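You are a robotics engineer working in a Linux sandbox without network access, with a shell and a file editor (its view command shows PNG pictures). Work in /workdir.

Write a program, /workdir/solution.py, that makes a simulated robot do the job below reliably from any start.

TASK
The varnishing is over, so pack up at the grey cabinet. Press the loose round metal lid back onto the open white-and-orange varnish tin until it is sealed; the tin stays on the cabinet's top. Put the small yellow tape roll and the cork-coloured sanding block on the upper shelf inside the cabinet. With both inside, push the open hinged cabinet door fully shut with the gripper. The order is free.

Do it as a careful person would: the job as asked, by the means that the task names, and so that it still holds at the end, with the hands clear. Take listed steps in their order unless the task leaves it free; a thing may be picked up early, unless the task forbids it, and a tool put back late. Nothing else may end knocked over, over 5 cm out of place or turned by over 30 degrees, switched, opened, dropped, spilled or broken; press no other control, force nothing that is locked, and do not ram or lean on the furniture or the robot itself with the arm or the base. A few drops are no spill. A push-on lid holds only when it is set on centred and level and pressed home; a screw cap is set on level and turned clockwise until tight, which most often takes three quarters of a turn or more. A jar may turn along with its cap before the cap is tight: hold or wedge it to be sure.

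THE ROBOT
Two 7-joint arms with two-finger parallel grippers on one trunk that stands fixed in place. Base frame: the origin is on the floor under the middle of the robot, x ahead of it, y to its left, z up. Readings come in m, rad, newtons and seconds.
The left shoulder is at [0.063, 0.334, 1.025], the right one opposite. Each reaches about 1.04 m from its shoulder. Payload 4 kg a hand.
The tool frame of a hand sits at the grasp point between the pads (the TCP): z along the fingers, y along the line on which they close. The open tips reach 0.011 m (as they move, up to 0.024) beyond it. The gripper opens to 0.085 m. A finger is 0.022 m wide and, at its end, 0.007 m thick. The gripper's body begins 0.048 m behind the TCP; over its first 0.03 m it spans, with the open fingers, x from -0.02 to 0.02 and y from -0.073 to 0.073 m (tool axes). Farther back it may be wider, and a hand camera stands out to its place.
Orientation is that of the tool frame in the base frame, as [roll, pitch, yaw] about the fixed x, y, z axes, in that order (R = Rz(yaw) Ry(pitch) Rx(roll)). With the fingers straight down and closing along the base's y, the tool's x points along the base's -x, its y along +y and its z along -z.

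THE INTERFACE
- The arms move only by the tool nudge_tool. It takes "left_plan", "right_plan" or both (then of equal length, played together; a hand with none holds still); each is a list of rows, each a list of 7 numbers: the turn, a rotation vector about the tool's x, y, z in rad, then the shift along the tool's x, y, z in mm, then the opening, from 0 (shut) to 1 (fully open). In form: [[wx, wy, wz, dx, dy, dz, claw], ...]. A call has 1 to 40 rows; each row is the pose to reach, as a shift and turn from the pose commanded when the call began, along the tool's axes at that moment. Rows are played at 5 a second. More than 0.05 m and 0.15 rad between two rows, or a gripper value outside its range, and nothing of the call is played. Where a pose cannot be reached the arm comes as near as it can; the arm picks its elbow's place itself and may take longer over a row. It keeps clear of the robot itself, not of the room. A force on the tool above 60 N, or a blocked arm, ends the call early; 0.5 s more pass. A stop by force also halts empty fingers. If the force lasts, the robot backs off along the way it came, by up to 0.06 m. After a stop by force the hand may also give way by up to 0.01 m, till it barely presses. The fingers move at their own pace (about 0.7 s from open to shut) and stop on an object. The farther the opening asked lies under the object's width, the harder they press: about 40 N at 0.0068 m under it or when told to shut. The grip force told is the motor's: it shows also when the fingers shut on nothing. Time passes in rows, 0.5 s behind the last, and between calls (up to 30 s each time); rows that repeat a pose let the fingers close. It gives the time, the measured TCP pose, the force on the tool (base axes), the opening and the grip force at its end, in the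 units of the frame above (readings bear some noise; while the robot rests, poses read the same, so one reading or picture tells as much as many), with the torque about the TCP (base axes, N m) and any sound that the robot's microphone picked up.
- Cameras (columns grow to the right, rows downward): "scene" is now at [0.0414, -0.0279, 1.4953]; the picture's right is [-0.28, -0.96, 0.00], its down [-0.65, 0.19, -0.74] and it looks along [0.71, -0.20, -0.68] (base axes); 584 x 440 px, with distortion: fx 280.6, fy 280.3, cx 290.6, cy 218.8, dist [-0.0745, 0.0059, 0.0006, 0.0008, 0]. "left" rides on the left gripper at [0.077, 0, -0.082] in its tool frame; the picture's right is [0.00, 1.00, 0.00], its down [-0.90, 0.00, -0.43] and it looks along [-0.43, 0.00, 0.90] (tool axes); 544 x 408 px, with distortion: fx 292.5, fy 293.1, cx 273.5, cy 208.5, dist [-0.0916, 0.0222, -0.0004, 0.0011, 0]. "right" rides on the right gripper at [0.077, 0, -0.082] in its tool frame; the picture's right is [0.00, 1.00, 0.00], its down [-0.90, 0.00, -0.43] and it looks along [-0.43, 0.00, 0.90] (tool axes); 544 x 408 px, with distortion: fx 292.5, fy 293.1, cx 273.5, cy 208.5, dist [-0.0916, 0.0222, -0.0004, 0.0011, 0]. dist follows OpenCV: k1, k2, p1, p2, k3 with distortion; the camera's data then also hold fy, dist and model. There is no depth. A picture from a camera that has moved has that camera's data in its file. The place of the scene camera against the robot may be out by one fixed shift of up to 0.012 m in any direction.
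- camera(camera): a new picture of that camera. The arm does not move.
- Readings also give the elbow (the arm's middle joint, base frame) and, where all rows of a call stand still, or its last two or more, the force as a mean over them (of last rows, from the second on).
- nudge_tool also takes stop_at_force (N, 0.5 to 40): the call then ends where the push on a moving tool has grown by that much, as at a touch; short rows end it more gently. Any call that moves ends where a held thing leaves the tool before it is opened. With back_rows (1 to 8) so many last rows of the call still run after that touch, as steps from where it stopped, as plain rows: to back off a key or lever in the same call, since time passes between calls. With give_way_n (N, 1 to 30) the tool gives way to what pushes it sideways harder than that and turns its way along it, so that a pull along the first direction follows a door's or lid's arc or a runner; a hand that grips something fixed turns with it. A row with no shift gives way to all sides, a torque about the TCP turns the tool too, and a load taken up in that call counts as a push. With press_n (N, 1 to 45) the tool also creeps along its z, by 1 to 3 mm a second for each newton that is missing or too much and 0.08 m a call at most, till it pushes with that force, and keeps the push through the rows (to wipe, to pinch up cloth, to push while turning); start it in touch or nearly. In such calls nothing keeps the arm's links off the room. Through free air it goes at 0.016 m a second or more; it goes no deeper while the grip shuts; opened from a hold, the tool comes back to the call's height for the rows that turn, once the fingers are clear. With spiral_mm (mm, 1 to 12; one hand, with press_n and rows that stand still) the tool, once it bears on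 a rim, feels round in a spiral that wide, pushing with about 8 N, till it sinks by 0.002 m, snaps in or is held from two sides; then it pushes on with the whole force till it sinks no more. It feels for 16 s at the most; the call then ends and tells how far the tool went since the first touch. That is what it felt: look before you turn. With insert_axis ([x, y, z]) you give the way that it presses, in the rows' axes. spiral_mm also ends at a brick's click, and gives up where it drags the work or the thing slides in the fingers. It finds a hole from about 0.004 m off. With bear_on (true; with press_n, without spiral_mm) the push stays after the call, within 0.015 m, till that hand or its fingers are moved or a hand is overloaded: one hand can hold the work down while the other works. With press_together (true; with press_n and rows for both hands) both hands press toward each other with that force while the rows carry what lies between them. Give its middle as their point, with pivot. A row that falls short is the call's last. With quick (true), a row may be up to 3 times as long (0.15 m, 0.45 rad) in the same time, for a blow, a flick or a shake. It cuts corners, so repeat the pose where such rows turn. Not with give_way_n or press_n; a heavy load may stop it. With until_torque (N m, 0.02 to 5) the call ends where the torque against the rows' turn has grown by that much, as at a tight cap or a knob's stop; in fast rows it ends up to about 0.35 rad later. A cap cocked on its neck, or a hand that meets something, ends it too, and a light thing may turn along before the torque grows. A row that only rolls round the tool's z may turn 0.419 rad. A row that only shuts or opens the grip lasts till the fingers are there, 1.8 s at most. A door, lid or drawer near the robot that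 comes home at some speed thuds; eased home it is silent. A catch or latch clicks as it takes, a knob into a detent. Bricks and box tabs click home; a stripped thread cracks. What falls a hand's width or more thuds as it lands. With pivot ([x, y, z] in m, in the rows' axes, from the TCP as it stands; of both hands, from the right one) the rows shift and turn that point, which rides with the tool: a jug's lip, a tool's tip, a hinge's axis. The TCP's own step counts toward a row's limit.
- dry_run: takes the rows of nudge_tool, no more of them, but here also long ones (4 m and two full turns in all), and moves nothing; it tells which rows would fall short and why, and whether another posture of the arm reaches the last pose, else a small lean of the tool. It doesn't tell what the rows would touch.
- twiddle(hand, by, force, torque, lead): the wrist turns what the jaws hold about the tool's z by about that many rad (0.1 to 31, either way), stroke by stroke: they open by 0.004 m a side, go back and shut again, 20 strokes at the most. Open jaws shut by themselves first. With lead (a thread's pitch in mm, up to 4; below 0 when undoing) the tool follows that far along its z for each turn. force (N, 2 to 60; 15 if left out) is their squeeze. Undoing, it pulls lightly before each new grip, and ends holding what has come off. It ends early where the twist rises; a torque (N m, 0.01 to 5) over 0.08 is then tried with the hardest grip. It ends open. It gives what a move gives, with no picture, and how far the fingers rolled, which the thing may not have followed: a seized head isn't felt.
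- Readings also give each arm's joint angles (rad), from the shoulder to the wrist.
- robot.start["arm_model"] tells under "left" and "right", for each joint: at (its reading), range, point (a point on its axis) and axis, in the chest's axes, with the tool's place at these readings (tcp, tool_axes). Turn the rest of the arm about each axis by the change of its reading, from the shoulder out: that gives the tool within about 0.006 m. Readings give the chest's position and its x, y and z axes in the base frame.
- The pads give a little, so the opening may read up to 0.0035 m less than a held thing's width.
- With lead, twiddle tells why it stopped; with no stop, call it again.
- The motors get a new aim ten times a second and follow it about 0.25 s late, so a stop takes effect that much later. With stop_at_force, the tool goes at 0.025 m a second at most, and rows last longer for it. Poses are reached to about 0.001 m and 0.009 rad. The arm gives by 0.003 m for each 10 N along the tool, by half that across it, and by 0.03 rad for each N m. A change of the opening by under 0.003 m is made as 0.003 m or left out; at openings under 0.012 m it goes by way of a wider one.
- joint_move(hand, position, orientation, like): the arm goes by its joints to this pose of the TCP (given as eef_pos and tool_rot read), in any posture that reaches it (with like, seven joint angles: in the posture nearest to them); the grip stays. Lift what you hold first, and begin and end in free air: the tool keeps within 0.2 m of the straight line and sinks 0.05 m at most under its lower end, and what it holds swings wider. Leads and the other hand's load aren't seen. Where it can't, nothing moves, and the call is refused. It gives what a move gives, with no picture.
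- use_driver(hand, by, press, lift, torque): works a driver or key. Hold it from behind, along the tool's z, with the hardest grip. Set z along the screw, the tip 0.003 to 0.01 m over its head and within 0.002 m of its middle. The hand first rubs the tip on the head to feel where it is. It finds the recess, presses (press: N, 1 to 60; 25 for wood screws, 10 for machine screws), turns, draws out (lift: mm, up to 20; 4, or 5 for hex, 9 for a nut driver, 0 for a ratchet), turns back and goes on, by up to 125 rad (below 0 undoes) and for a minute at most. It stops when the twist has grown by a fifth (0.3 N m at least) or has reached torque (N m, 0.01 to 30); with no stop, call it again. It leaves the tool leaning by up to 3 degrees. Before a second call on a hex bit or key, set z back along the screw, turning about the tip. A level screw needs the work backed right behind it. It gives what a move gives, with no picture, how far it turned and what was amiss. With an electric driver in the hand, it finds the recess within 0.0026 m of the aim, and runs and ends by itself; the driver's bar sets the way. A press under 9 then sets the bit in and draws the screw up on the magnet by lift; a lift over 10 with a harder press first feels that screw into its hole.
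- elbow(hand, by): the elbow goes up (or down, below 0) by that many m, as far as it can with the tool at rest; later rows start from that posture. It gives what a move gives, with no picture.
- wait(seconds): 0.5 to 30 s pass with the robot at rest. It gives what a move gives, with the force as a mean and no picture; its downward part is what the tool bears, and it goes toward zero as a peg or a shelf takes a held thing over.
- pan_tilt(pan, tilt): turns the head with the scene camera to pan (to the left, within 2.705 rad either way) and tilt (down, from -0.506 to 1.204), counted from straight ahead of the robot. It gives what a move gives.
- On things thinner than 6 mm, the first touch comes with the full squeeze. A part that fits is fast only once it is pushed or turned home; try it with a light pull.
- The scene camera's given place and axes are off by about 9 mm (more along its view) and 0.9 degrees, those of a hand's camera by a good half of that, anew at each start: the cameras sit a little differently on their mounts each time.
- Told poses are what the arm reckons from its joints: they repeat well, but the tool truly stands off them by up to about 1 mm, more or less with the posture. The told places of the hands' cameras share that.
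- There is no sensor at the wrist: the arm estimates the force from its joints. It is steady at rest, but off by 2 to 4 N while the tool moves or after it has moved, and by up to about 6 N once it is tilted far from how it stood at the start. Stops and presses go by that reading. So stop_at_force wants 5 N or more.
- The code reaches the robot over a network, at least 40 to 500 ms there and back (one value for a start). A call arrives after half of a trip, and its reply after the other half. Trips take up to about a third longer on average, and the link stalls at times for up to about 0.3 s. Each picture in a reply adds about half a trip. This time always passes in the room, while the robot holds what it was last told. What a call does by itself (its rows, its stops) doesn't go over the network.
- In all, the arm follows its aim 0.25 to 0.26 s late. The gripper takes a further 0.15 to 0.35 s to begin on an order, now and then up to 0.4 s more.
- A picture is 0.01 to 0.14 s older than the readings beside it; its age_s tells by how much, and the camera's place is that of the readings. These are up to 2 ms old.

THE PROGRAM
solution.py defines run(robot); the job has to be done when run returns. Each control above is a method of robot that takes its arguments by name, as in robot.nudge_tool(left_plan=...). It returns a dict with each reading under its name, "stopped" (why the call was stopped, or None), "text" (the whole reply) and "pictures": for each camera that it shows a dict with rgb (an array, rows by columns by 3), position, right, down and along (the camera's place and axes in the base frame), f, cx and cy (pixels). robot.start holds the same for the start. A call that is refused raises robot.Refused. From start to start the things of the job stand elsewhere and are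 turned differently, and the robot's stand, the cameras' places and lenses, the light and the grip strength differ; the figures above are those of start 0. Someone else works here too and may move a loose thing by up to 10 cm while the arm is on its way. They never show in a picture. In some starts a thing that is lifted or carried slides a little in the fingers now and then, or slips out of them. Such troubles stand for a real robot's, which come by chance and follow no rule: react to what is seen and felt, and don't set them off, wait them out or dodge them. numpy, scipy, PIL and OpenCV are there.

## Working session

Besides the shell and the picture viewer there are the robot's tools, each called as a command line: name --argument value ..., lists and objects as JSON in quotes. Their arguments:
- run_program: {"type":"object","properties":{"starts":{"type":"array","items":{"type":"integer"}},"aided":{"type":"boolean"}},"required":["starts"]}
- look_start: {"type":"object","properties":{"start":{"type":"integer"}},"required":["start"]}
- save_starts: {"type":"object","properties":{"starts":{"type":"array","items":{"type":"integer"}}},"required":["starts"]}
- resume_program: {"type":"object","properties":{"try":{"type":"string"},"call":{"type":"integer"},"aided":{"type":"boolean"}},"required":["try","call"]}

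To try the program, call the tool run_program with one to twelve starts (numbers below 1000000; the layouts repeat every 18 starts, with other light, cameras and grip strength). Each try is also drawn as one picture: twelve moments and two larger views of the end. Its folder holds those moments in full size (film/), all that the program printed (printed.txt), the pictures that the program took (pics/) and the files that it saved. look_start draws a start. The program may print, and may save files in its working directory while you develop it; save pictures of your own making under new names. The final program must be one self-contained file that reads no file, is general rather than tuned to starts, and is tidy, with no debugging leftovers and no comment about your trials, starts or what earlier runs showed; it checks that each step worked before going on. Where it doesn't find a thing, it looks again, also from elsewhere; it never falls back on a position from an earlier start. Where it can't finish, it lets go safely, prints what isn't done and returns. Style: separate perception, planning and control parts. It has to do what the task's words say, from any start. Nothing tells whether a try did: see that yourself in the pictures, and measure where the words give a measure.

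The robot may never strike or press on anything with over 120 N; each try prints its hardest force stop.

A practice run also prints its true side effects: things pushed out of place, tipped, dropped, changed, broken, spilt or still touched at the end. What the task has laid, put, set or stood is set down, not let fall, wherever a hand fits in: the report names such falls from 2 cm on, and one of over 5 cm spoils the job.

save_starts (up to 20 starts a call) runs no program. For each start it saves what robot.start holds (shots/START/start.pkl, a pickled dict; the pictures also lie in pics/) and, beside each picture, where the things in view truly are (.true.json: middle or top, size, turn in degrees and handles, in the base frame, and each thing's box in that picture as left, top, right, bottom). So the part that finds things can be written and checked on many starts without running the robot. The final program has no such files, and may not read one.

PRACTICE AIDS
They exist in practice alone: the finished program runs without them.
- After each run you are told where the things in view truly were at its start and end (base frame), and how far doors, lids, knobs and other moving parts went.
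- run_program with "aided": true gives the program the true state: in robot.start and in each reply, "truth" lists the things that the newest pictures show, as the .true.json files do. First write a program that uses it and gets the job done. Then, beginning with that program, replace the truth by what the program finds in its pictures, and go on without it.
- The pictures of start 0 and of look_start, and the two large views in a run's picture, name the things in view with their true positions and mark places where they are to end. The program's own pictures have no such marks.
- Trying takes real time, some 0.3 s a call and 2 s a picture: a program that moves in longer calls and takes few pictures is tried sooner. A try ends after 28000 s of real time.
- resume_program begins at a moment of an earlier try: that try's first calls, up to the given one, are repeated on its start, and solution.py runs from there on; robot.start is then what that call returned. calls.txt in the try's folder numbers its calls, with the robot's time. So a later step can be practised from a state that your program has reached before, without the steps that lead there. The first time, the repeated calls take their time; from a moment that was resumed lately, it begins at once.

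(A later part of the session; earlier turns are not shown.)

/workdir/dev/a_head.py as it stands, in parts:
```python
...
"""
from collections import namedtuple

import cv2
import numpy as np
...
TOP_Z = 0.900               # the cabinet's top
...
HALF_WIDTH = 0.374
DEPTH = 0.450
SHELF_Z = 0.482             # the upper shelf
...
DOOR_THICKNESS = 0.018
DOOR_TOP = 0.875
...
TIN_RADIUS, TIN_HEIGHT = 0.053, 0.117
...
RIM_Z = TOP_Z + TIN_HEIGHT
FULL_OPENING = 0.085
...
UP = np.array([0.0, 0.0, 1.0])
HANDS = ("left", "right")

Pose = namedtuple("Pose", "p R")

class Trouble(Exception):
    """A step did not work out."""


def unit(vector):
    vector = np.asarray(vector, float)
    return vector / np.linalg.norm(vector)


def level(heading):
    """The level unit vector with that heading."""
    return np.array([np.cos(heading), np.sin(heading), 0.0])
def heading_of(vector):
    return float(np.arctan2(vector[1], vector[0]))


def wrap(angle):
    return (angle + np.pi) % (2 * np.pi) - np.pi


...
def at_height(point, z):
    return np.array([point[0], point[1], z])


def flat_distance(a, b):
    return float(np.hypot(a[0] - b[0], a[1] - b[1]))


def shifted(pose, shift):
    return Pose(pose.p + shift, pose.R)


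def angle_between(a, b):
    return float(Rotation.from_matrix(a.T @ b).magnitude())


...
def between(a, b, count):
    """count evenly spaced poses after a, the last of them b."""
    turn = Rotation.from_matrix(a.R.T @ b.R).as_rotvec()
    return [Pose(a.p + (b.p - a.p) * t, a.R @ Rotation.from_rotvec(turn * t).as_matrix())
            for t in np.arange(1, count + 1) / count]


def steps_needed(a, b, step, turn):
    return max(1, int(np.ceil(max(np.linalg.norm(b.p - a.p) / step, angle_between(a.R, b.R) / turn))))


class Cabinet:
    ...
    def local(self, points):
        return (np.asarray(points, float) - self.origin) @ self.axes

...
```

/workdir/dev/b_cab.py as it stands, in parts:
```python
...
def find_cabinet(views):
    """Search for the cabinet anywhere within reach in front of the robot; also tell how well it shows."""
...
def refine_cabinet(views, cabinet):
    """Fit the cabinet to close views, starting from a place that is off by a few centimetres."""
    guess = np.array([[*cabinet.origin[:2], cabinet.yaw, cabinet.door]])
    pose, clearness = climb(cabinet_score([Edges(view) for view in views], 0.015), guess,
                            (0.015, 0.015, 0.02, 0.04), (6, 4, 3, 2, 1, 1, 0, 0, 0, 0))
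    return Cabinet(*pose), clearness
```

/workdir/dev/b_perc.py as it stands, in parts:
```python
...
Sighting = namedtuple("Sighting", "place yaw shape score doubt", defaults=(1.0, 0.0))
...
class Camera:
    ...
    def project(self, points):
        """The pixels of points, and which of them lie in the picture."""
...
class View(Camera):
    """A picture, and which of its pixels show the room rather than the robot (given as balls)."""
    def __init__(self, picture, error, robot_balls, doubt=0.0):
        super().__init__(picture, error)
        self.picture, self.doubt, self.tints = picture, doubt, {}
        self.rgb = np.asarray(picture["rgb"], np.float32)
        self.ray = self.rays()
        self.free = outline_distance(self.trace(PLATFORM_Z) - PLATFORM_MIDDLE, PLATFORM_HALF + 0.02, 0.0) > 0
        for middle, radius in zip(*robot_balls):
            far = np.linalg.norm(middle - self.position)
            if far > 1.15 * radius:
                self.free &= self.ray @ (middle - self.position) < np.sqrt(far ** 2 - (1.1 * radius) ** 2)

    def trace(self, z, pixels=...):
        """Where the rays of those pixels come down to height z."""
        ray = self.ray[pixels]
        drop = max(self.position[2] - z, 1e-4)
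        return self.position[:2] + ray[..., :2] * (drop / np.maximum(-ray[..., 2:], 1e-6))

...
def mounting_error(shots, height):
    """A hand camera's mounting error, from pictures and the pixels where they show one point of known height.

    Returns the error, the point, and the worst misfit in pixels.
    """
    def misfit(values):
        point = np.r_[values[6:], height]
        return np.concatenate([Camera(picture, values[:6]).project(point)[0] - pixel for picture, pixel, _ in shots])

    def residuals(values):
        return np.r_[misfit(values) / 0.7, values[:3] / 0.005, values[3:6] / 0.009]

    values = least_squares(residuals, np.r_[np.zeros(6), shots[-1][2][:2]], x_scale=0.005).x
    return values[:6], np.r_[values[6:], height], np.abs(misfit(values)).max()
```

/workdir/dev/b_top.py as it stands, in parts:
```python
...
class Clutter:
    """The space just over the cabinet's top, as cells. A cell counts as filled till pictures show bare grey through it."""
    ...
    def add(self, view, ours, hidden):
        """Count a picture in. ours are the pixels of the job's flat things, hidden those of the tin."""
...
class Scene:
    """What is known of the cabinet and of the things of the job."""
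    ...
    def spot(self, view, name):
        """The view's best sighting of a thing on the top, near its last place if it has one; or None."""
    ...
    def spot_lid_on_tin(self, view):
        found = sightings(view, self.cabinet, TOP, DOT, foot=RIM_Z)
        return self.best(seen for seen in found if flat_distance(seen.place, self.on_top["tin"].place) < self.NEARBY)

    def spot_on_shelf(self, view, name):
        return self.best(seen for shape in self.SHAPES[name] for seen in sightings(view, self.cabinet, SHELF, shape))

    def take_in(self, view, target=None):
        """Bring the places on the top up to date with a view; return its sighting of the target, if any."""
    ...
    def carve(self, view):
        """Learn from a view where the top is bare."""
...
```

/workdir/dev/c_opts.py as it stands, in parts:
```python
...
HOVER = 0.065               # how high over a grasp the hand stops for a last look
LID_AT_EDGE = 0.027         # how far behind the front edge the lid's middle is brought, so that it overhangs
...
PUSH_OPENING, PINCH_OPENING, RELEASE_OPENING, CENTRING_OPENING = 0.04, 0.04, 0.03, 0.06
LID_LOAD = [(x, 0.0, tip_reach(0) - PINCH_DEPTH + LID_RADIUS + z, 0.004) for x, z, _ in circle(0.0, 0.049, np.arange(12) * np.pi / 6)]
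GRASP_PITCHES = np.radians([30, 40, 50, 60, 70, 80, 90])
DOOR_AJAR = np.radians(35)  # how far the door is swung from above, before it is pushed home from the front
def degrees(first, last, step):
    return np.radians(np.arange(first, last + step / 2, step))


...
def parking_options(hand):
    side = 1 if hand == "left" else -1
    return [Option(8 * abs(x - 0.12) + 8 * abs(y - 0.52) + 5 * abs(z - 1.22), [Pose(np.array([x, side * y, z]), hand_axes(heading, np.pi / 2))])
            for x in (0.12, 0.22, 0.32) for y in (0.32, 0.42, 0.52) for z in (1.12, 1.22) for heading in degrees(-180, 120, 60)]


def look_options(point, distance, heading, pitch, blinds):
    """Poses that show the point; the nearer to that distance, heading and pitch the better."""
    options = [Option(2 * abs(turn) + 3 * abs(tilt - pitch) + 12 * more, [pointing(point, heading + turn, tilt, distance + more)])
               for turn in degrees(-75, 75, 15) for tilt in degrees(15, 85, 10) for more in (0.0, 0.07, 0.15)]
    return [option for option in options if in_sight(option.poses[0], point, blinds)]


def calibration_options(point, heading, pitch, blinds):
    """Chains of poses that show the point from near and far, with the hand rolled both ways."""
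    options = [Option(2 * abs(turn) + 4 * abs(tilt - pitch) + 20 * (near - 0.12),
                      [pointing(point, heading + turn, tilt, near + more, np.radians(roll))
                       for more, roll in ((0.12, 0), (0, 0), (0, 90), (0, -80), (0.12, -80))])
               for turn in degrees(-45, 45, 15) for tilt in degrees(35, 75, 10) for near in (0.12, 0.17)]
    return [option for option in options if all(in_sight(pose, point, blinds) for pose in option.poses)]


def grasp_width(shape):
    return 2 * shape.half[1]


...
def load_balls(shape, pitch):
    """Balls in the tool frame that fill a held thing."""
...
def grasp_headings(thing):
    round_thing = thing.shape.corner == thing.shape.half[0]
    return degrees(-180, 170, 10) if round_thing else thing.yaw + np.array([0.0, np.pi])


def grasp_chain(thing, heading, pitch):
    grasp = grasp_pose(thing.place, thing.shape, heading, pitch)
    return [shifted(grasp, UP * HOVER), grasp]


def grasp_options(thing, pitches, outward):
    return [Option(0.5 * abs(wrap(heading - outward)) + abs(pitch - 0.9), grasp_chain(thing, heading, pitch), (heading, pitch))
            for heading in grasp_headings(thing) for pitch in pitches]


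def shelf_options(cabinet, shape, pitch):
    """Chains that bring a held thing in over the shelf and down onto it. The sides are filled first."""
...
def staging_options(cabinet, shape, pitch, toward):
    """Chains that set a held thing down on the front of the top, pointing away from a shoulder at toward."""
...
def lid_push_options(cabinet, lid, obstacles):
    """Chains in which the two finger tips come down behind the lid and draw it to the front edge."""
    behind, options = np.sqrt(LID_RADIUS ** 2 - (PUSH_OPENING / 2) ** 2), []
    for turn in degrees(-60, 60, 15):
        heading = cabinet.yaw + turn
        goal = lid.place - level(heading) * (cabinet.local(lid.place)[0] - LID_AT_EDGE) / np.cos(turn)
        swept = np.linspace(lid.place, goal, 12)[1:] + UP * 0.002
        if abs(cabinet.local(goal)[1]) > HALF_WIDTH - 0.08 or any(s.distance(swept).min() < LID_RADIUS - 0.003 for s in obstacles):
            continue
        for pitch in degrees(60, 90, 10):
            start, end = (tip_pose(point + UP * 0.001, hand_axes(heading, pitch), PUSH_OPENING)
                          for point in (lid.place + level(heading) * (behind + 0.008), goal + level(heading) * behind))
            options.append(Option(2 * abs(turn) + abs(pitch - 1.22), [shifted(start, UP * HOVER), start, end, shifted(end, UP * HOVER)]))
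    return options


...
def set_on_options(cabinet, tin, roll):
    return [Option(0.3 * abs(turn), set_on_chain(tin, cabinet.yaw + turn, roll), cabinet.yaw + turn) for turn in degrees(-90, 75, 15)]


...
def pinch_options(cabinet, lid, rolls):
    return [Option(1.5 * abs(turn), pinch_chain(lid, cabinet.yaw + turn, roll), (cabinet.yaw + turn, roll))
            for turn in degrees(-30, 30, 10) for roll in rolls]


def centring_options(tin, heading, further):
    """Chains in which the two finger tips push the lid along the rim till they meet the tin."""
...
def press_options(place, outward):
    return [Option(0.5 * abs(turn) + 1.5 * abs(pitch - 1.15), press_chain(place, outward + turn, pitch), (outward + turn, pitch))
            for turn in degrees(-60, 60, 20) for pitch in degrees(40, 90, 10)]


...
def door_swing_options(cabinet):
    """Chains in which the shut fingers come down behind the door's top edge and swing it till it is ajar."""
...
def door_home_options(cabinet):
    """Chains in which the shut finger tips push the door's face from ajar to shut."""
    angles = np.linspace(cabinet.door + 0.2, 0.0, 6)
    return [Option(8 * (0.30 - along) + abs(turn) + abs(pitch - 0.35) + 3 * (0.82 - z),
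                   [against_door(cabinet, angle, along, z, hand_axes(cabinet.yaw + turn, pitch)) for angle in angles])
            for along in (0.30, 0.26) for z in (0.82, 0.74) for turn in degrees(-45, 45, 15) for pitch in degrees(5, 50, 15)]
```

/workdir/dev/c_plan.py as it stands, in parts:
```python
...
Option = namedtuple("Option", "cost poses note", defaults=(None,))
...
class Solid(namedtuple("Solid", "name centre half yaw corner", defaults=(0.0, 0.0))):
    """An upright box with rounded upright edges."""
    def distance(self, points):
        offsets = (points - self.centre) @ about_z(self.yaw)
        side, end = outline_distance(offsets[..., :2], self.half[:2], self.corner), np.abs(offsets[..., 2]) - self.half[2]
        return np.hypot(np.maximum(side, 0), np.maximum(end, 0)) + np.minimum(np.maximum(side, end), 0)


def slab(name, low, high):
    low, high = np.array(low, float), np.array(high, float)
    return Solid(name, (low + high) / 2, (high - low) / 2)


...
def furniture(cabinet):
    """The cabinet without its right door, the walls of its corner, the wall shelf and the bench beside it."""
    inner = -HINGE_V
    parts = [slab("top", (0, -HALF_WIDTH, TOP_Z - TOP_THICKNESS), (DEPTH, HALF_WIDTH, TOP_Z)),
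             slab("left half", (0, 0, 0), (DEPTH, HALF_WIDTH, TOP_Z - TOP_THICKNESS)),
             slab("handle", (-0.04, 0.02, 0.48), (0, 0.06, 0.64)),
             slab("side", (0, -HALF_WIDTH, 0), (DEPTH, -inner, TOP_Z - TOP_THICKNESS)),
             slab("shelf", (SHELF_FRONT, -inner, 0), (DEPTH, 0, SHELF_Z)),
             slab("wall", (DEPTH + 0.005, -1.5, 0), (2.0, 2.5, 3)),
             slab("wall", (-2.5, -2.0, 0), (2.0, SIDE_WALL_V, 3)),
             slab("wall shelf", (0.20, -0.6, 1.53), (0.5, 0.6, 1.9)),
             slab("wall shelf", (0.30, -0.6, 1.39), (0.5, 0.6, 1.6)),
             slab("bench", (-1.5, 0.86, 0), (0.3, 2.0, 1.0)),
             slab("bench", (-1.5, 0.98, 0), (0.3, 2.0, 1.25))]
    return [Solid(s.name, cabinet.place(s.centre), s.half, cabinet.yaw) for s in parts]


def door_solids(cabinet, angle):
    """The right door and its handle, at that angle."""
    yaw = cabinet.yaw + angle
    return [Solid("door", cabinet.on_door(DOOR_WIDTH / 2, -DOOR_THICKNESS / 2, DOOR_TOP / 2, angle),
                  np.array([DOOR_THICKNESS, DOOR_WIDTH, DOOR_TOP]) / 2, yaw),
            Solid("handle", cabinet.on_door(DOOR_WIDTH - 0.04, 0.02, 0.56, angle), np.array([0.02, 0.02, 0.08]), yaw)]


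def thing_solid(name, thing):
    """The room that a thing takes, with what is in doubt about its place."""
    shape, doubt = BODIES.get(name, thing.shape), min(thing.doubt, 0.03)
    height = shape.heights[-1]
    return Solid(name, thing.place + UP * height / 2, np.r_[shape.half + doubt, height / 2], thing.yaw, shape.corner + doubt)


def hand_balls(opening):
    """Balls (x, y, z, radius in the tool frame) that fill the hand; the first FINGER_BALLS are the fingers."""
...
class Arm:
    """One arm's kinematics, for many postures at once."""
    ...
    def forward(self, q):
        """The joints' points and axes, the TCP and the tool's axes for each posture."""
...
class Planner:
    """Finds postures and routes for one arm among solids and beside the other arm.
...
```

```bash
cd /workdir/dev; python - <<'E'
s=open('c_opts.py').read()
s=s.replace("for pitch in degrees(60, 90, 10):\n            start, end","for pitch in degrees(40, 90, 10):\n            start, end")
s=s.replace("Option(2 * abs(turn) + abs(pitch - 1.22), [shifted(start","Option(2 * abs(turn) + 3 * abs(pitch - 1.22), [shifted(start")
open('c_opts.py','w').write(s)
s=open('a_head.py').read()
s=s.replace('''class Trouble(Exception):
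    """A step did not work out."""
''','''class Trouble(Exception):
    """A step did not work out."""


class NoWay(Trouble):
    """The arm cannot get there without meeting something."""


class Slipped(Trouble):
    """What the hand held has left it."""
''')
s=s.replace('HANDS = ("left", "right")','HANDS = ("right", "left")\nOTHER = {"right": "left", "left": "right"}')
open('a_head.py','w').write(s)
s=open('c_plan.py').read()
s=s.replace('''slab("handle", (-0.04, 0.02, 0.48), (0, 0.06, 0.64)),''','''slab("left half", (DOOR_THICKNESS, -0.02, 0), (DEPTH, 0, SHELF_Z + 0.06)),
             slab("left handle", (-0.04, 0.02, 0.48), (0, 0.06, 0.64)),''')
open('c_plan.py','w').write(s)
E
cat > d_ctrl.py <<'E'


# ======================================================================================
# Control
# ======================================================================================

class Body:
    """Drives the robot, and keeps its newest readings and the poses and openings last commanded."""

    def __init__(self, robot):
        self.robot, self.readings = robot, robot.start
        chest = np.array(robot.start["chest position"])
        self.arms = {hand: Arm(robot.start["arm_model"][hand], chest) for hand in HANDS}
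        self.aim = {hand: self.pose(hand) for hand in HANDS}
        self.claw = {hand: FULL_OPENING for hand in HANDS}
        self.least_opening = {}     # for a hand that holds something: the opening under which it is empty

    def pose(self, hand):
        return Pose(np.array(self.readings[hand + "_eef_pos"]),
                    Rotation.from_euler("xyz", self.readings[hand + "_tool_rot"]).as_matrix())

    def posture(self, hand):
        return np.array(self.readings[hand + "_joint angles"])

    def opening(self, hand):
        return self.readings[hand + "_gripper_width"]

    def heard(self, *sounds):
        lines = [line for line in self.readings["text"].splitlines() if line.startswith("heard")]
        return any(sound in line for sound in sounds for line in lines)

    def balls(self, hand, posture=None):
        posture = self.posture(hand) if posture is None else posture
        middles, radii = self.arms[hand].balls(posture, hand_balls(self.opening(hand)))
        return middles[0], radii

    def all_balls(self):
        return [np.concatenate(part) for part in zip(*map(self.balls, HANDS))]

    def note(self, reply, hand, aim):
        """Keep a reply. Where the tool is not at its aim, the robot goes on from where the tool is."""
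        self.readings = reply
        pose = self.pose(hand)
        there = np.linalg.norm(pose.p - aim.p) < 0.0025 and angle_between(pose.R, aim.R) < 0.025
        self.aim[hand] = aim if there and not reply["stopped"] else pose
        LOG(self, hand, aim)
        if self.opening(hand) < self.least_opening.get(hand, -1.0):
            del self.least_opening[hand]
            raise Slipped("it slipped out of the fingers")
        return reply["stopped"]

    def play(self, hand, poses, **options):
        """Play one row for each pose; tell why the call stopped early, if it did."""
        start, claw = self.aim[hand], float(np.clip(self.claw[hand] / FULL_OPENING, 0, 1))
        rows = [[*Rotation.from_matrix(start.R.T @ pose.R).as_rotvec().tolist(),
                 *(1000 * start.R.T @ (pose.p - start.p)).tolist(), claw] for pose in poses]
        return self.note(self.robot.nudge_tool(**{hand + "_plan": rows}, **options), hand, poses[-1])

    def move(self, hand, *poses, speed=0.12, **options):
        """Go through the poses in straight lines; tell why the move stopped early, if it did."""
        path = [self.aim[hand]]
        for pose in poses:
            path += between(path[-1], pose, steps_needed(path[-1], pose, speed / 5, 0.11))
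        for first in range(1, len(path), 40):
            if self.play(hand, path[first:first + 40], **options):
                break
        return self.readings["stopped"]

    def go(self, hand, *poses, **options):
        """Move through free air, and make sure that the tool got there."""
        self.move(hand, *poses, **options)
        if np.linalg.norm(self.pose(hand).p - poses[-1].p) > 0.006:
            raise Trouble("the hand did not get where it was sent")

    def feel(self, hand, goal, force, speed=0.02):
        """Move toward the goal till something is felt; tell how far short of it the tool stands."""
        way = unit(goal.p - self.pose(hand).p)
        self.move(hand, goal, speed=speed, stop_at_force=force)
        return float((goal.p - self.pose(hand).p) @ way)

    def rise(self, hand, height):
        self.move(hand, shifted(self.aim[hand], UP * height))

    def press(self, hand, direction, force):
        """Press along the direction with that force."""
        self.play(hand, [self.aim[hand]] * 12, press_n=force, insert_axis=(self.aim[hand].R.T @ direction).tolist())

    def grip(self, hand, opening):
        """Drive the fingers to an opening; tell the opening at which they came to rest."""
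        self.least_opening.pop(hand, None)
        if opening != self.claw[hand] or abs(self.opening(hand) - opening) > 0.004:
            self.claw[hand] = opening
            self.play(hand, [self.aim[hand]] * 3)
        return self.opening(hand)

    def travel(self, hand, route):
        """Go by the joints through the postures, in pieces over which the tool keeps near a straight line."""
        arm = self.arms[hand]
        for goal in route:
            for _ in range(12):
                line = np.linspace(self.posture(hand), goal, 25)
                tcp = arm.forward(line)[2]
                last = max(k for k in range(1, 25) if k == 1 or nearly_straight(tcp[:k + 1]))
                self.swing(hand, line[last])
                if last == 24:
                    break

    def swing(self, hand, posture):
        pose = self.arms[hand].pose(posture)
        try:
            reply = self.robot.joint_move(hand=hand, position=pose.p.tolist(), like=posture.tolist(),
                                          orientation=Rotation.from_matrix(pose.R).as_euler("xyz").tolist())
        except self.robot.Refused as refusal:
            DBG('REFUSED', refusal, posture)
            raise NoWay("the robot refused the move") from refusal
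        if self.note(reply, hand, pose):
            raise Trouble("the arm was stopped on its way")

    def turn_head(self, pan, tilt):
        self.readings = self.robot.pan_tilt(pan=float(pan), tilt=float(tilt))

    def picture(self, camera):
        return self.robot.camera(camera=camera)["pictures"][camera]


def nearly_straight(points):
    line = np.linspace(points[0], points[-1], len(points))
    return (np.linalg.norm(points - line, axis=1).max() < 0.12
            and points[:, 2].min() > min(points[0, 2], points[-1, 2]) - 0.03)
E
cat > e_job.py <<'E'


# ======================================================================================
# The job
# ======================================================================================

class Worker:
    """Moves about the cabinet with one hand at a time, and keeps the scene up to date by looking."""

    def __init__(self, robot):
        self.body, self.scene = Body(robot), None
        self.hand = None            # the hand at work; the other one is parked
        self.camera_errors = {}
        self.mind_clutter = True

    # ---- getting about ----

    def solids(self, without=()):
        scene, cabinet = self.scene, self.scene.cabinet
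        solids = furniture(cabinet) + door_solids(cabinet, cabinet.door) + [scene.clutter] * self.mind_clutter
        solids += [thing_solid(name, thing) for name, thing in {**scene.on_top, **scene.on_shelf}.items()]
        if "tin" not in scene.on_top:
            solids.append(Solid("tin", cabinet.place([DEPTH / 2, 0, TOP_Z]), np.array([DEPTH / 2, HALF_WIDTH, TIN_HEIGHT]), cabinet.yaw))
        return [solid for solid in solids if solid.name not in without]

    def planner(self, hand, opening=None, without=(), more=(), other_posture=None, **details):
        body = self.body
        return Planner(body.arms[hand], body.posture(hand), body.balls(OTHER[hand], other_posture),
                       self.solids(without) + list(more), body.opening(hand) if opening is None else opening, **details)

    def reach(self, options, hand=None, load=(), **details):
        """Bring the hand to the first pose of the best option that it can carry out; return that plan."""
        hand = hand or self.hand
        plans, failure = self.planner(hand, load=load, **details).plans(options), NoWay("no way to reach it")
        for plan in plans[:2] + plans[2::4][:4]:
            route = self.planner(hand, load=load).route(plan.first)
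            DBG('plan', len(options), len(plans), round(plan.cost, 2), plan.note, plan.first, 'route', route and len(route))
            if route is not None:
                try:
                    self.body.travel(hand, route)
                    return plan
                except NoWay as refusal:
                    failure = refusal
        raise failure

    def park(self, hand):
        self.reach(parking_options(hand), hand)

    def parked_posture(self, hand):
        """The posture that the hand has, or would have, while the other one works."""
        plans = self.planner(hand).plans(parking_options(hand)) if hand == self.hand else []
        return plans[0].first if plans else self.body.posture(hand)

    def work_with(self, hand):
        if hand != self.hand:
            self.park(OTHER[hand])
            self.hand = hand

    def outward(self, point, hand=None):
        return heading_of(point - self.body.arms[hand or self.hand].shoulder)

    # ---- looking ----

    def view(self, camera, picture=None):
        doubt = 0.035 if camera == "scene" else 0.0 if camera in self.camera_errors else 0.008
        picture = picture or self.body.picture(camera)
        return View(picture, self.camera_errors.get(camera, np.zeros(6)), self.body.all_balls(), doubt)

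    def blinds(self, point):
        """The solids that may hide the point from a camera."""
        return [solid for solid in self.solids() if solid.name in ("tin", "top", "left half", "door")
                and solid.distance(point) > 0.02]

    def face(self, point, distance, turn=0.0, pitch=0.9):
        """Hold the hand's camera so that it shows the point, and take a picture."""
        self.reach(look_options(point, distance, self.outward(point) + turn, pitch, self.blinds(point)))
        return self.view(self.hand)

    def study(self, view, target=None):
        seen = self.scene.take_in(view, target)
        self.scene.carve(view)
        DBG('study', target, seen and (seen.place, round(seen.score, 2), round(seen.doubt, 4)), REPORT(self))
        return seen

    def find(self, name, turn=0.0):
        """Look closely at a thing on the top, and search for it if it is not where it was."""
        for attempt, more in enumerate((0.0, 0.6, -0.6, 0.0)):
            if name not in self.scene.on_top:
                self.search(name)
            thing = self.scene.on_top[name]
            view = self.face(thing.place + UP * thing.shape.heights[-1], 0.14 + 0.04 * attempt, turn + more)
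            if self.study(view, name):
                return self.scene.on_top[name]
            if attempt:
                del self.scene.on_top[name]
        raise Trouble(f"the {name} was not found")

    def search(self, name):
        """Look over the whole top, from the head and then from several places of the hand."""
        self.scene.take_in(self.view("scene"), name)
        for u, v, turn in ((0.2, 0.0, 0.0), (0.2, 0.22, 0.0), (0.2, -0.22, 0.0), (0.3, -0.1, 0.7), (0.3, 0.1, -0.7)):
            if name in self.scene.on_top:
                return
            with suppress(NoWay):
                self.study(self.face(self.scene.cabinet.place([u, v, TOP_Z]), 0.26, turn), name)
        if name not in self.scene.on_top:
            raise Trouble(f"the {name} was not found on the top")

    def locate_cabinet(self):
        """Find the cabinet in the first pictures, turning the head if need be, and note what stands on it."""
        views = {camera: self.view(camera, picture) for camera, picture in self.body.readings["pictures"].items()}
        for pan in (0.0, -0.5, 0.5, None):
            cabinet, clearness = find_cabinet([views["scene"]])
            DBG('cabinet', cabinet.origin, np.degrees([cabinet.yaw, cabinet.door]), clearness)
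            if clearness > 0.18:
                break
            if pan is None:
                raise Trouble("the cabinet was not found")
            self.body.turn_head(pan, 0.8)
            views["scene"] = self.view("scene")
        closer, clearness = refine_cabinet([views[hand] for hand in HANDS], cabinet)
        self.scene = Scene(closer if clearness > 0.15 else cabinet)
        for camera in ("scene", *HANDS):
            self.scene.take_in(views[camera])
        DBG('start', REPORT(self))

    def calibrate(self):
        """Learn how the working hand's camera sits, by viewing one thing from several poses; then measure the cabinet."""
        for name, pitch in (("lid", 0.95), ("lid", 0.75), ("tape", 0.95), ("block", 0.95), ("lid", 1.15)):
            if self.hand in self.camera_errors:
                return
            if name in self.scene.wanted:
                with suppress(NoWay):
                    self.calibrate_on(name, pitch)
        if self.hand not in self.camera_errors:
            raise Trouble("the hand's camera could not be calibrated")

    def calibrate_on(self, name, pitch):
        if name not in self.scene.on_top:
            self.find(name)
        top = UP * self.scene.on_top[name].shape.heights[-1]
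        point = self.scene.on_top[name].place + top
        plan = self.reach(calibration_options(point, self.outward(point), pitch, self.blinds(point)))
        views, shots = [], []
        for pose in plan.poses:
            if views:
                self.body.go(self.hand, pose)
            views.append(self.view(self.hand))
            seen = self.scene.spot(views[-1], name)
            if seen is not None:
                shots.append((views[-1].picture, views[-1].project(seen.place + top)[0], seen.place))
                self.scene.on_top[name] = seen
        if len(shots) < 4:
            return
        error, point, misfit = mounting_error(shots, point[2])
        DBG('calibration', len(shots), error, point, misfit)
        if misfit > 2.5:
            return
        self.camera_errors[self.hand] = error
        views = [view.corrected(error) for view in views]
        if len(self.camera_errors) == 1:
            self.measure_cabinet([views[0], views[-1]])
        for view in views:
            self.study(view)

    def measure_cabinet(self, views):
        cabinet = self.scene.cabinet
        views = views + [self.face(cabinet.place([-0.05, -0.22, DOOR_TOP]), 0.26, pitch=0.8)]
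        cabinet, clearness = refine_cabinet(views, cabinet)
        DBG('cabinet', cabinet.origin, np.degrees([cabinet.yaw, cabinet.door]), clearness)
        if clearness < 0.15:
            del self.camera_errors[self.hand]
            raise Trouble("the cabinet did not show clearly")
        self.scene.cabinet, self.scene.clutter = cabinet, Clutter(cabinet)
        self.study(views[-1])

    # ---- holding ----

    @contextmanager
    def holding(self, name, least_opening):
        """While the thing is in the hand it is not on the top. If it slips out, it is sought below the hand."""
        thing = self.scene.on_top.pop(name)
        self.scene.wanted.discard(name)
        self.body.least_opening[self.hand] = least_opening
        try:
            yield
        except Slipped:
            self.scene.wanted.add(name)
            below = self.body.pose(self.hand).p
            if self.scene.cabinet.local(below)[0] > -0.06 and below[2] > TOP_Z:
                self.scene.on_top[name] = thing._replace(place=at_height(below, TOP_Z), doubt=0.03)
            self.body.grip(self.hand, FULL_OPENING)
            raise


class Sealing:
    """Brings the lid to the front edge, pinches it, sets it on the tin, centres it and presses it home."""

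    def __init__(self, worker):
        self.worker, self.body = worker, worker.body
        self.done = False
        self.came_along = None      # the heading along which the lid was set on the tin, while it lies there

    def run(self):
        worker = self.worker
        worker.work_with(self.choose_hand())
        worker.calibrate()
        if self.came_along is None:
            worker.find("tin")
            self.bring_to_edge()
            self.carry()
        self.centre_and_press()
        self.done = True

    def choose_hand(self):
        return "right"

    def bring_to_edge(self):
        """A lid is too thin to be pinched off the top, so it is slid part of the way over the edge."""
        worker, body, scene, hand = self.worker, self.body, self.worker.scene, self.worker.hand
        lid = worker.find("lid")
        for _ in range(5):
            if scene.cabinet.local(lid.place)[0] < LID_AT_EDGE + 0.004:
                return
            obstacles = [thing_solid(name, thing) for name, thing in scene.on_top.items() if name != "lid"]
            plan = worker.reach(lid_push_options(scene.cabinet, lid, obstacles), opening=PUSH_OPENING, without=("lid",), touch=("top",))
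            seen = worker.study(worker.view(hand), "lid") or worker.find("lid")
            if flat_distance(seen.place, lid.place) < 0.004 and flat_distance(body.pose(hand).p, plan.poses[0].p) < 0.005:
                self.push(*plan.poses)
                seen = worker.study(worker.view(hand), "lid") or worker.find("lid")
            lid = scene.on_top["lid"] = seen
        raise Trouble("the lid did not come to the edge")

    def push(self, hover, start, end, away):
        body, hand = self.body, self.worker.hand
        body.grip(hand, PUSH_OPENING)
        body.go(hand, shifted(start, UP * 0.03))
        height = body.feel(hand, shifted(start, -UP * 0.008), 5, speed=0.012) - 0.007
        DBG('touch', height)
        if height < 0.002:
            body.move(hand, start, end, speed=0.025, stop_at_force=15)
            body.move(hand, shifted(body.aim[hand], 0.005 * unit(start.p - end.p)))
        body.rise(hand, HOVER)
        body.grip(hand, FULL_OPENING)

    def pinch(self):
        """Take the lid by its overhanging edge; return the hand's roll and the poses that lift it."""
        worker, body, scene, hand = self.worker, self.body, self.worker.scene, self.worker.hand
        lid, tin = scene.on_top["lid"], scene.on_top["tin"]
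        planner = worker.planner(hand, RELEASE_OPENING, without=("lid",), touch=("tin",), load=LID_LOAD)
        rolls = [roll for roll in (np.pi / 2, -np.pi / 2) if planner.plans(set_on_options(scene.cabinet, tin, roll))]
        body.grip(hand, PINCH_OPENING)
        plan = worker.reach(pinch_options(scene.cabinet, lid, rolls), without=("lid",), touch=("top", "left half"))
        seen = scene.spot(worker.view(hand), "lid")
        DBG('before pinch', seen and (seen.place - lid.place, seen.score))
        if seen is not None and flat_distance(seen.place, lid.place) > 0.005 + seen.doubt:
            scene.on_top["lid"] = seen
            raise Trouble("the lid was moved")
        _, before, pinch, *lift = plan.poses
        body.go(hand, before)
        if body.feel(hand, pinch, 8) > 0.004 or not 0.0015 < body.grip(hand, 0.0) < 0.007:
            body.grip(hand, PINCH_OPENING)
            body.move(hand, before)
            raise Trouble("the fingers missed the lid")
        return plan.note[1], lift

    def carry(self):
        worker, body, scene, hand = self.worker, self.body, self.worker.scene, self.worker.hand
        roll, lift = self.pinch()
        with worker.holding("lid", 0.0015):
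            body.go(hand, lift[0], speed=0.05)
            body.go(hand, lift[1])
            for _ in range(4):
                tin = scene.on_top["tin"]
                plan = worker.reach(set_on_options(scene.cabinet, tin, roll), opening=RELEASE_OPENING, touch=("tin",), load=LID_LOAD)
                seen = scene.spot(worker.view(hand), "tin")
                DBG('before set-on', seen and (seen.place - tin.place, seen.score, seen.doubt))
                if seen is None or flat_distance(seen.place, tin.place) < 0.006 + seen.doubt:
                    break
                scene.on_top["tin"] = seen
            _, over, down, away = plan.poses
            body.go(hand, over)
            body.feel(hand, down, 6)
            body.grip(hand, RELEASE_OPENING)
        self.came_along, scene.tin_open = plan.note, False
        body.move(hand, away, speed=0.05)
        body.grip(hand, FULL_OPENING)

    def look_at_lid(self):
        """Where the lid lies on the tin. If it is not there, it is to be sought on the top again."""
        worker, scene = self.worker, self.worker.scene
        for attempt, turn in enumerate((0.0, 0.6, -0.6)):
            seen = scene.spot_lid_on_tin(worker.face(at_height(scene.on_top["tin"].place, RIM_Z), 0.11 + 0.05 * attempt, turn, 0.8))
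            if seen is not None:
                DBG('lid on tin', seen.place, seen.place - scene.on_top["tin"].place, seen.score)
                return at_height(seen.place, TOP_Z)
        self.came_along, scene.tin_open = None, True
        scene.wanted.add("lid")
        raise Trouble("the lid is not on the tin")

    def centre_and_press(self):
        scene = self.worker.scene
        lid = self.look_at_lid()
        for attempt in range(4):
            tin = scene.on_top["tin"]
            offset = tin.place - lid
            heading = heading_of(offset) if np.linalg.norm(offset) > 0.008 else self.came_along + (0, 0.5, -0.5, 0)[attempt]
            self.centre(tin, heading, 0.001 + 0.002 * attempt)
            lid = self.look_at_lid()
            if flat_distance(lid, tin.place) < 0.005:
                scene.on_top["tin"] = tin._replace(place=lid)
                if self.press(lid):
                    return
        raise Trouble("the lid did not snap home")

    def centre(self, tin, heading, further):
        worker, body, hand = self.worker, self.body, self.worker.hand
        _, start, end = worker.reach(centring_options(tin, heading, further), opening=CENTRING_OPENING, touch=("tin",)).poses
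        body.grip(hand, CENTRING_OPENING)
        body.go(hand, start)
        body.feel(hand, end, 10)
        body.move(hand, start, speed=0.06)
        body.grip(hand, FULL_OPENING)

    def press(self, place):
        """Press the lid's middle ever harder; tell whether it snapped home."""
        worker, body, hand = self.worker, self.body, self.worker.hand
        hover, over, on_lid = worker.reach(press_options(place, worker.outward(place)), opening=0.0, touch=("tin",)).poses
        body.grip(hand, 0.0)
        body.go(hand, over)
        snapped = False
        if abs(body.feel(hand, shifted(on_lid, -UP * 0.008), 5, speed=0.012) - 0.008) < 0.005:
            for force in (20, 28, 36, 43):
                body.press(hand, -UP, force)
                snapped = body.heard("snap", "click")
                if snapped:
                    break
        body.move(hand, over, speed=0.05)
        body.move(hand, hover)
        body.grip(hand, FULL_OPENING)
        return snapped


class Shelving:
    """Puts one thing on the upper shelf; first sets it down elsewhere on the top if no hand can take it there at once."""

    def __init__(self, worker, name):
        self.worker, self.body, self.name = worker, worker.body, name
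        self.shelf_pitches = {}

    @property
    def done(self):
        return self.name in self.worker.scene.on_shelf

    def run(self):
        worker = self.worker
        worker.work_with(worker.hand or "right")
        worker.calibrate()
        for _ in range(3):
            worker.find(self.name, 0.4)
            worker.find(self.name, -0.4)
            hand, pitches, direct = self.choose_grasp()
            DBG('grasp', self.name, hand, np.degrees(pitches), direct)
            worker.work_with(hand)
            shape, pitch = self.pick(pitches)
            with worker.holding(self.name, grasp_width(shape) - 0.012):
                self.body.rise(hand, HOVER + 0.02)
                place = self.put_on_shelf(shape, pitch) if direct else self.put_on_top(shape, pitch)
            if direct:
                return self.check_shelf(place)
        raise Trouble("it could not be laid so that a hand can shelve it")

    def grasp_planner(self, hand):
        worker = self.worker
        return worker.planner(hand, FULL_OPENING, (self.name,), other_posture=worker.parked_posture(OTHER[hand]), touch=("top",))

    def pitches_for_shelf(self, hand, shape):
        """The pitches at which the hand can set the thing on the shelf."""
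        worker = self.worker
        other = worker.parked_posture(OTHER[hand])
        return [pitch for pitch in GRASP_PITCHES[:4]
                if worker.planner(hand, FULL_OPENING, other_posture=other, touch=("shelf",), load=load_balls(shape, pitch))
                .plans(shelf_options(worker.scene.cabinet, shape, pitch))]

    def choose_grasp(self):
        """The hand and its pitches, and whether it can go straight to the shelf with them."""
        worker, thing = self.worker, self.worker.scene.on_top[self.name]
        hands = (worker.hand, OTHER[worker.hand])
        for direct in (True, False):
            for hand in hands:
                if direct:
                    self.shelf_pitches[hand] = self.pitches_for_shelf(hand, thing.shape)
                pitches = self.shelf_pitches[hand] if direct else GRASP_PITCHES
                if self.grasp_planner(hand).plans(grasp_options(thing, pitches, worker.outward(thing.place, hand))):
                    return hand, pitches, direct
        raise NoWay("neither hand can take it")

    def pick(self, pitches):
        """Close the hand on the thing; return its shape and the hand's pitch."""
        worker, body, hand = self.worker, self.body, self.worker.hand
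        thing = worker.scene.on_top[self.name]
        for _ in range(4):
            options = grasp_options(thing, pitches, worker.outward(thing.place))
            heading, pitch = worker.reach(options, without=(self.name,), touch=("top",)).note
            seen = worker.study(worker.view(hand), self.name)
            if seen is not None and flat_distance(seen.place, thing.place) < 0.006 + seen.doubt + thing.doubt:
                turn = min(wrap(grasp_headings(seen) - heading), key=abs)
                if abs(turn) < 0.15:
                    break
            thing = worker.scene.on_top[self.name] = seen or worker.find(self.name)
        else:
            raise Trouble("it did not stay in place")
        hover, grasp = grasp_chain(worker.scene.on_top[self.name], heading + turn, pitch)
        body.go(hand, hover)
        width = grasp_width(seen.shape)
        if body.feel(hand, grasp, 8, speed=0.025) > 0.005 or not width - 0.008 < body.grip(hand, 0.0) < width + 0.005:
            body.grip(hand, FULL_OPENING)
            body.move(hand, hover)
            raise Trouble("the fingers missed it")
        return seen.shape, pitch

    def set_down(self, down):
        """Lower the held thing till it rests, let go and rise clear of it."""
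        body, hand = self.body, self.worker.hand
        if body.feel(hand, shifted(down, -UP * 0.003), 6) > 0.008:
            body.feel(hand, shifted(down, -UP * 0.003), 10)
        body.grip(hand, FULL_OPENING)
        body.rise(hand, 0.045)

    def put_on_shelf(self, shape, pitch):
        worker, body, hand = self.worker, self.body, self.worker.hand
        options = shelf_options(worker.scene.cabinet, shape, pitch)
        plan = worker.reach(options, opening=FULL_OPENING, touch=("shelf",), load=load_balls(shape, pitch))
        outside, over, down = plan.poses
        body.go(hand, over)
        self.set_down(down)
        body.move(hand, outside)
        return plan.note

    def put_on_top(self, shape, pitch):
        worker, scene = self.worker, self.worker.scene
        taker = next((hand for hand in HANDS if self.shelf_pitches[hand]), worker.hand)
        options = staging_options(scene.cabinet, shape, pitch, self.body.arms[taker].shoulder)
        plan = worker.reach(options, opening=FULL_OPENING, touch=("top",), load=load_balls(shape, pitch))
        self.set_down(plan.poses[1])
        scene.wanted.add(self.name)
        scene.on_top[self.name] = Sighting(*plan.note, shape, doubt=0.01)

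    def check_shelf(self, place):
        """See the thing lie on the shelf, looking from elsewhere if need be."""
        worker, scene = self.worker, self.worker.scene
        for turn in (None, 0.0, 0.5, -0.5):
            with suppress(NoWay):
                seen = scene.spot_on_shelf(worker.view(worker.hand) if turn is None else worker.face(place, 0.25, turn, 0.6), self.name)
                DBG('shelf', self.name, seen and (scene.cabinet.local(seen.place), seen.place - place, seen.score))
                if seen is not None:
                    scene.on_shelf[self.name] = seen
                    return
        scene.wanted.add(self.name)
        raise Trouble("it is not to be seen on the shelf")


class Shutting:
    """Swings the door round from above, then pushes it home from the front."""

    def __init__(self, worker):
        self.worker, self.body = worker, worker.body
        self.done = False

    def run(self):
        worker, body, cabinet = self.worker, self.body, self.worker.scene.cabinet
        worker.work_with("right")
        hand = worker.hand
        body.grip(hand, 0.0)
        swept = [solid for angle in np.linspace(DOOR_AJAR, cabinet.door, 14) for solid in door_solids(cabinet, angle)]
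        hover, start, *arc, away = worker.reach(door_swing_options(cabinet), more=swept, touch=("door",)).poses
        if body.feel(hand, start, 8, speed=0.025) > 0.005:
            body.move(hand, hover)
            raise Trouble("the fingers did not get behind the door")
        for pose in arc:
            body.move(hand, pose, speed=0.05)
        body.rise(hand, 0.07)
        cabinet.door = DOOR_AJAR
        SNAP(worker, 'door1', worker.view(hand), worker.view('scene'), worker.face(cabinet.place([-0.05, -0.15, DOOR_TOP]), 0.2, pitch=0.8))
        start, *arc, shut = worker.reach(door_home_options(cabinet), without=("door", "handle"), more=door_solids(cabinet, 0.0), touch=("door",)).poses
        body.move(hand, *arc, speed=0.05)
        for d in (0.03, 0.02, 0.01, 0.005, 0.002, 0.0, -0.002, -0.005, -0.008):
            body.move(hand, shifted(shut, -cabinet.inward * d), speed=0.02)
            DBG('door at', d, [t['now'] for t in body.readings.get('truth', []) if 'door' in t['name']])
            if d in (0.02, 0.005): SNAP(worker, 'door%d' % (d * 1000), worker.view(hand))
        body.move(hand, shifted(shut, -cabinet.inward * 0.1))
        cabinet.door = 0.0
        body.grip(hand, FULL_OPENING)
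        SNAP(worker, 'door2', worker.view(hand), worker.view('scene'), worker.face(cabinet.place([0, -0.05, DOOR_TOP]), 0.12, pitch=0.9))
        self.done = True


def run(robot):
    worker = Worker(robot)
    worker.locate_cabinet()
    tasks = [Sealing(worker), Shelving(worker, "tape"), Shelving(worker, "block")]
    for round_ in range(3):
        for task in tasks:
            if not task.done:
                try:
                    DBG('=====', type(task).__name__, getattr(task, 'name', ''))
                    task.run()
                except Trouble as trouble:
                    DBG('TROUBLE', traceback.format_exc())
                    print(type(task).__name__, trouble)
    print([task.done for task in tasks], worker.body.readings['clock'])
    if all(task.done for task in tasks[1:]):
        Shutting(worker).run()
E
python - <<'E'
s=open('/workdir/dev/a_head.py').read()
s=s.replace("from collections import namedtuple\n","from collections import namedtuple\nfrom contextlib import contextmanager, suppress\n")
open('/workdir/dev/a_head.py','w').write(s)
s=open('/workdir/dev/b_perc.py').read()
s=s.replace("self.picture, self.doubt, self.tints = picture, doubt, {}","self.picture, self.robot_balls, self.doubt, self.tints = picture, robot_balls, doubt, {}")
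s=s.replace('''    def trace(self, z''','''    def corrected(self, error):
        """The same picture, once its camera's mounting error is known."""
        return View(self.picture, error, self.robot_balls)

    def trace(self, z''')
open('/workdir/dev/b_perc.py','w').write(s)
E
cat > dbg.py <<'E'


import pickle, time, traceback
np.set_printoptions(precision=4, suppress=True, linewidth=200)
_LOGF=[]
def DBG(*a):
    if not _LOGF: _LOGF.append(open('log.txt','w'))
    print(*a,file=_LOGF[0],flush=True)
def LOG(b,h,aim):
    p=b.pose(h); r=b.readings
    extra=[l for l in r['text'].split('\n') if not l.startswith(('left_','right_','chest','head','clock','left joints','right joints','truth','stops so far'))]
    import sys
    f=sys._getframe(2); names=[]
    while f and len(names)<5: names.append(f.f_code.co_name); f=f.f_back
    DBG('   .',h[0],r['clock'],'<'.join(n for n in names if n not in('play','move','travel'))[:28],p.p,'err',np.round((p.p-aim.p)*1000,1),round(angle_between(p.R,aim.R),3),'F',r[h+'_contact_force'],'w',r[h+'_gripper_width'],r[h+'_gripper_force'],' | '.join(extra).replace("the commanded pose now lies on the row's line, as far along as the tool got",'').replace('the force on the tool changed by as much as was asked','force')[:300])
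def REPORT(w):
    return ' '.join('%s(%.3f %.3f %.0f s%.2f d%.0f)'%(n,*t.place[:2],np.degrees(t.yaw),t.score,t.doubt*1000) for n,t in w.scene.on_top.items())
_SN={}
def SNAP(w,name,*views):
    c=w.scene.cabinet
    _SN[name]=[(v.picture,v.robot_balls,dict(w.camera_errors),(*c.origin[:2],c.yaw,c.door)) for v in views]; pickle.dump(_SN,open('snaps.pkl','wb'))
E
cat > build.sh <<'E'
#!/bin/sh
cd /workdir/dev
if [ "$1" = final ]; then cat a_head.py b_perc.py b_cab.py b_top.py c_plan.py c_opts.py d_ctrl.py e_job.py | grep -v -E '^\s*(DBG|LOG|SNAP)\(' > ../solution.py
else cat a_head.py b_perc.py b_cab.py b_top.py c_plan.py c_opts.py d_ctrl.py dbg.py e_job.py $1 > ../solution.py; fi
python -c "import ast;ast.parse(open('/workdir/solution.py').read())" && wc -l ../solution.py
E
chmod +x build.sh; ./build.sh
```

```text
1763 ../solution.py
```

run_program --starts '[2]' --aided true

```text
start 2: the program ran to its end; ended at 365 s after 138 calls; force stops 0; side effects: none; picture: runs/011_start2/film.png
truly, at the start (base frame, m): wood varnish tin middle [0.653, 0.077, 0.958], turned 8.0 degrees; insulating tape middle [0.57, 0.219, 0.909], turned 132.0 degrees; top grey cabinet shelf top [0.626, 0.272, 0.482], turned -45.0 degrees; sanding block middle [0.398, 0.34, 0.915], turned -43.0 degrees; right grey cabinet door middle [0.598, -0.28, 0.47], turned to 100.0 degrees (shut 0.0, open 105.0); lid middle [0.44, 0.211, 0.902], turned -45.0 degrees; dustpan middle [0.539, 0.479, 0.932], turned -45.0 degrees
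truly, at the end (base frame, m): wood varnish tin middle [0.653, 0.077, 0.958], turned 8.0 degrees; insulating tape middle [0.756, 0.028, 0.491], turned 122.0 degrees; sanding block middle [0.398, 0.34, 0.915], turned -43.0 degrees; right grey cabinet door middle [0.598, -0.28, 0.47], turned to 100.0 degrees (shut 0.0, open 105.0); lid middle [0.44, 0.211, 0.902], turned -45.0 degrees; dustpan middle [0.539, 0.479, 0.932], turned -45.0 degrees
truly, parts that move: right grey cabinet door turns from 0 (shut) to 105 (open) degrees: 100 at the start, 100 to 100 on the way, 100 at the end; left grey cabinet door turns from 0 (shut) to 105 (open) degrees: 0 at the start, 0 to 0 on the way, 0 at the end
Sealing the lid did not come to the edge
Shelving neither hand can take it
Sealing the lid did not come to the edge
Shelving neither hand can take it
Sealing the lid did not come to the edge
Shelving neither hand can take it
[False, True, False] 364.1
```

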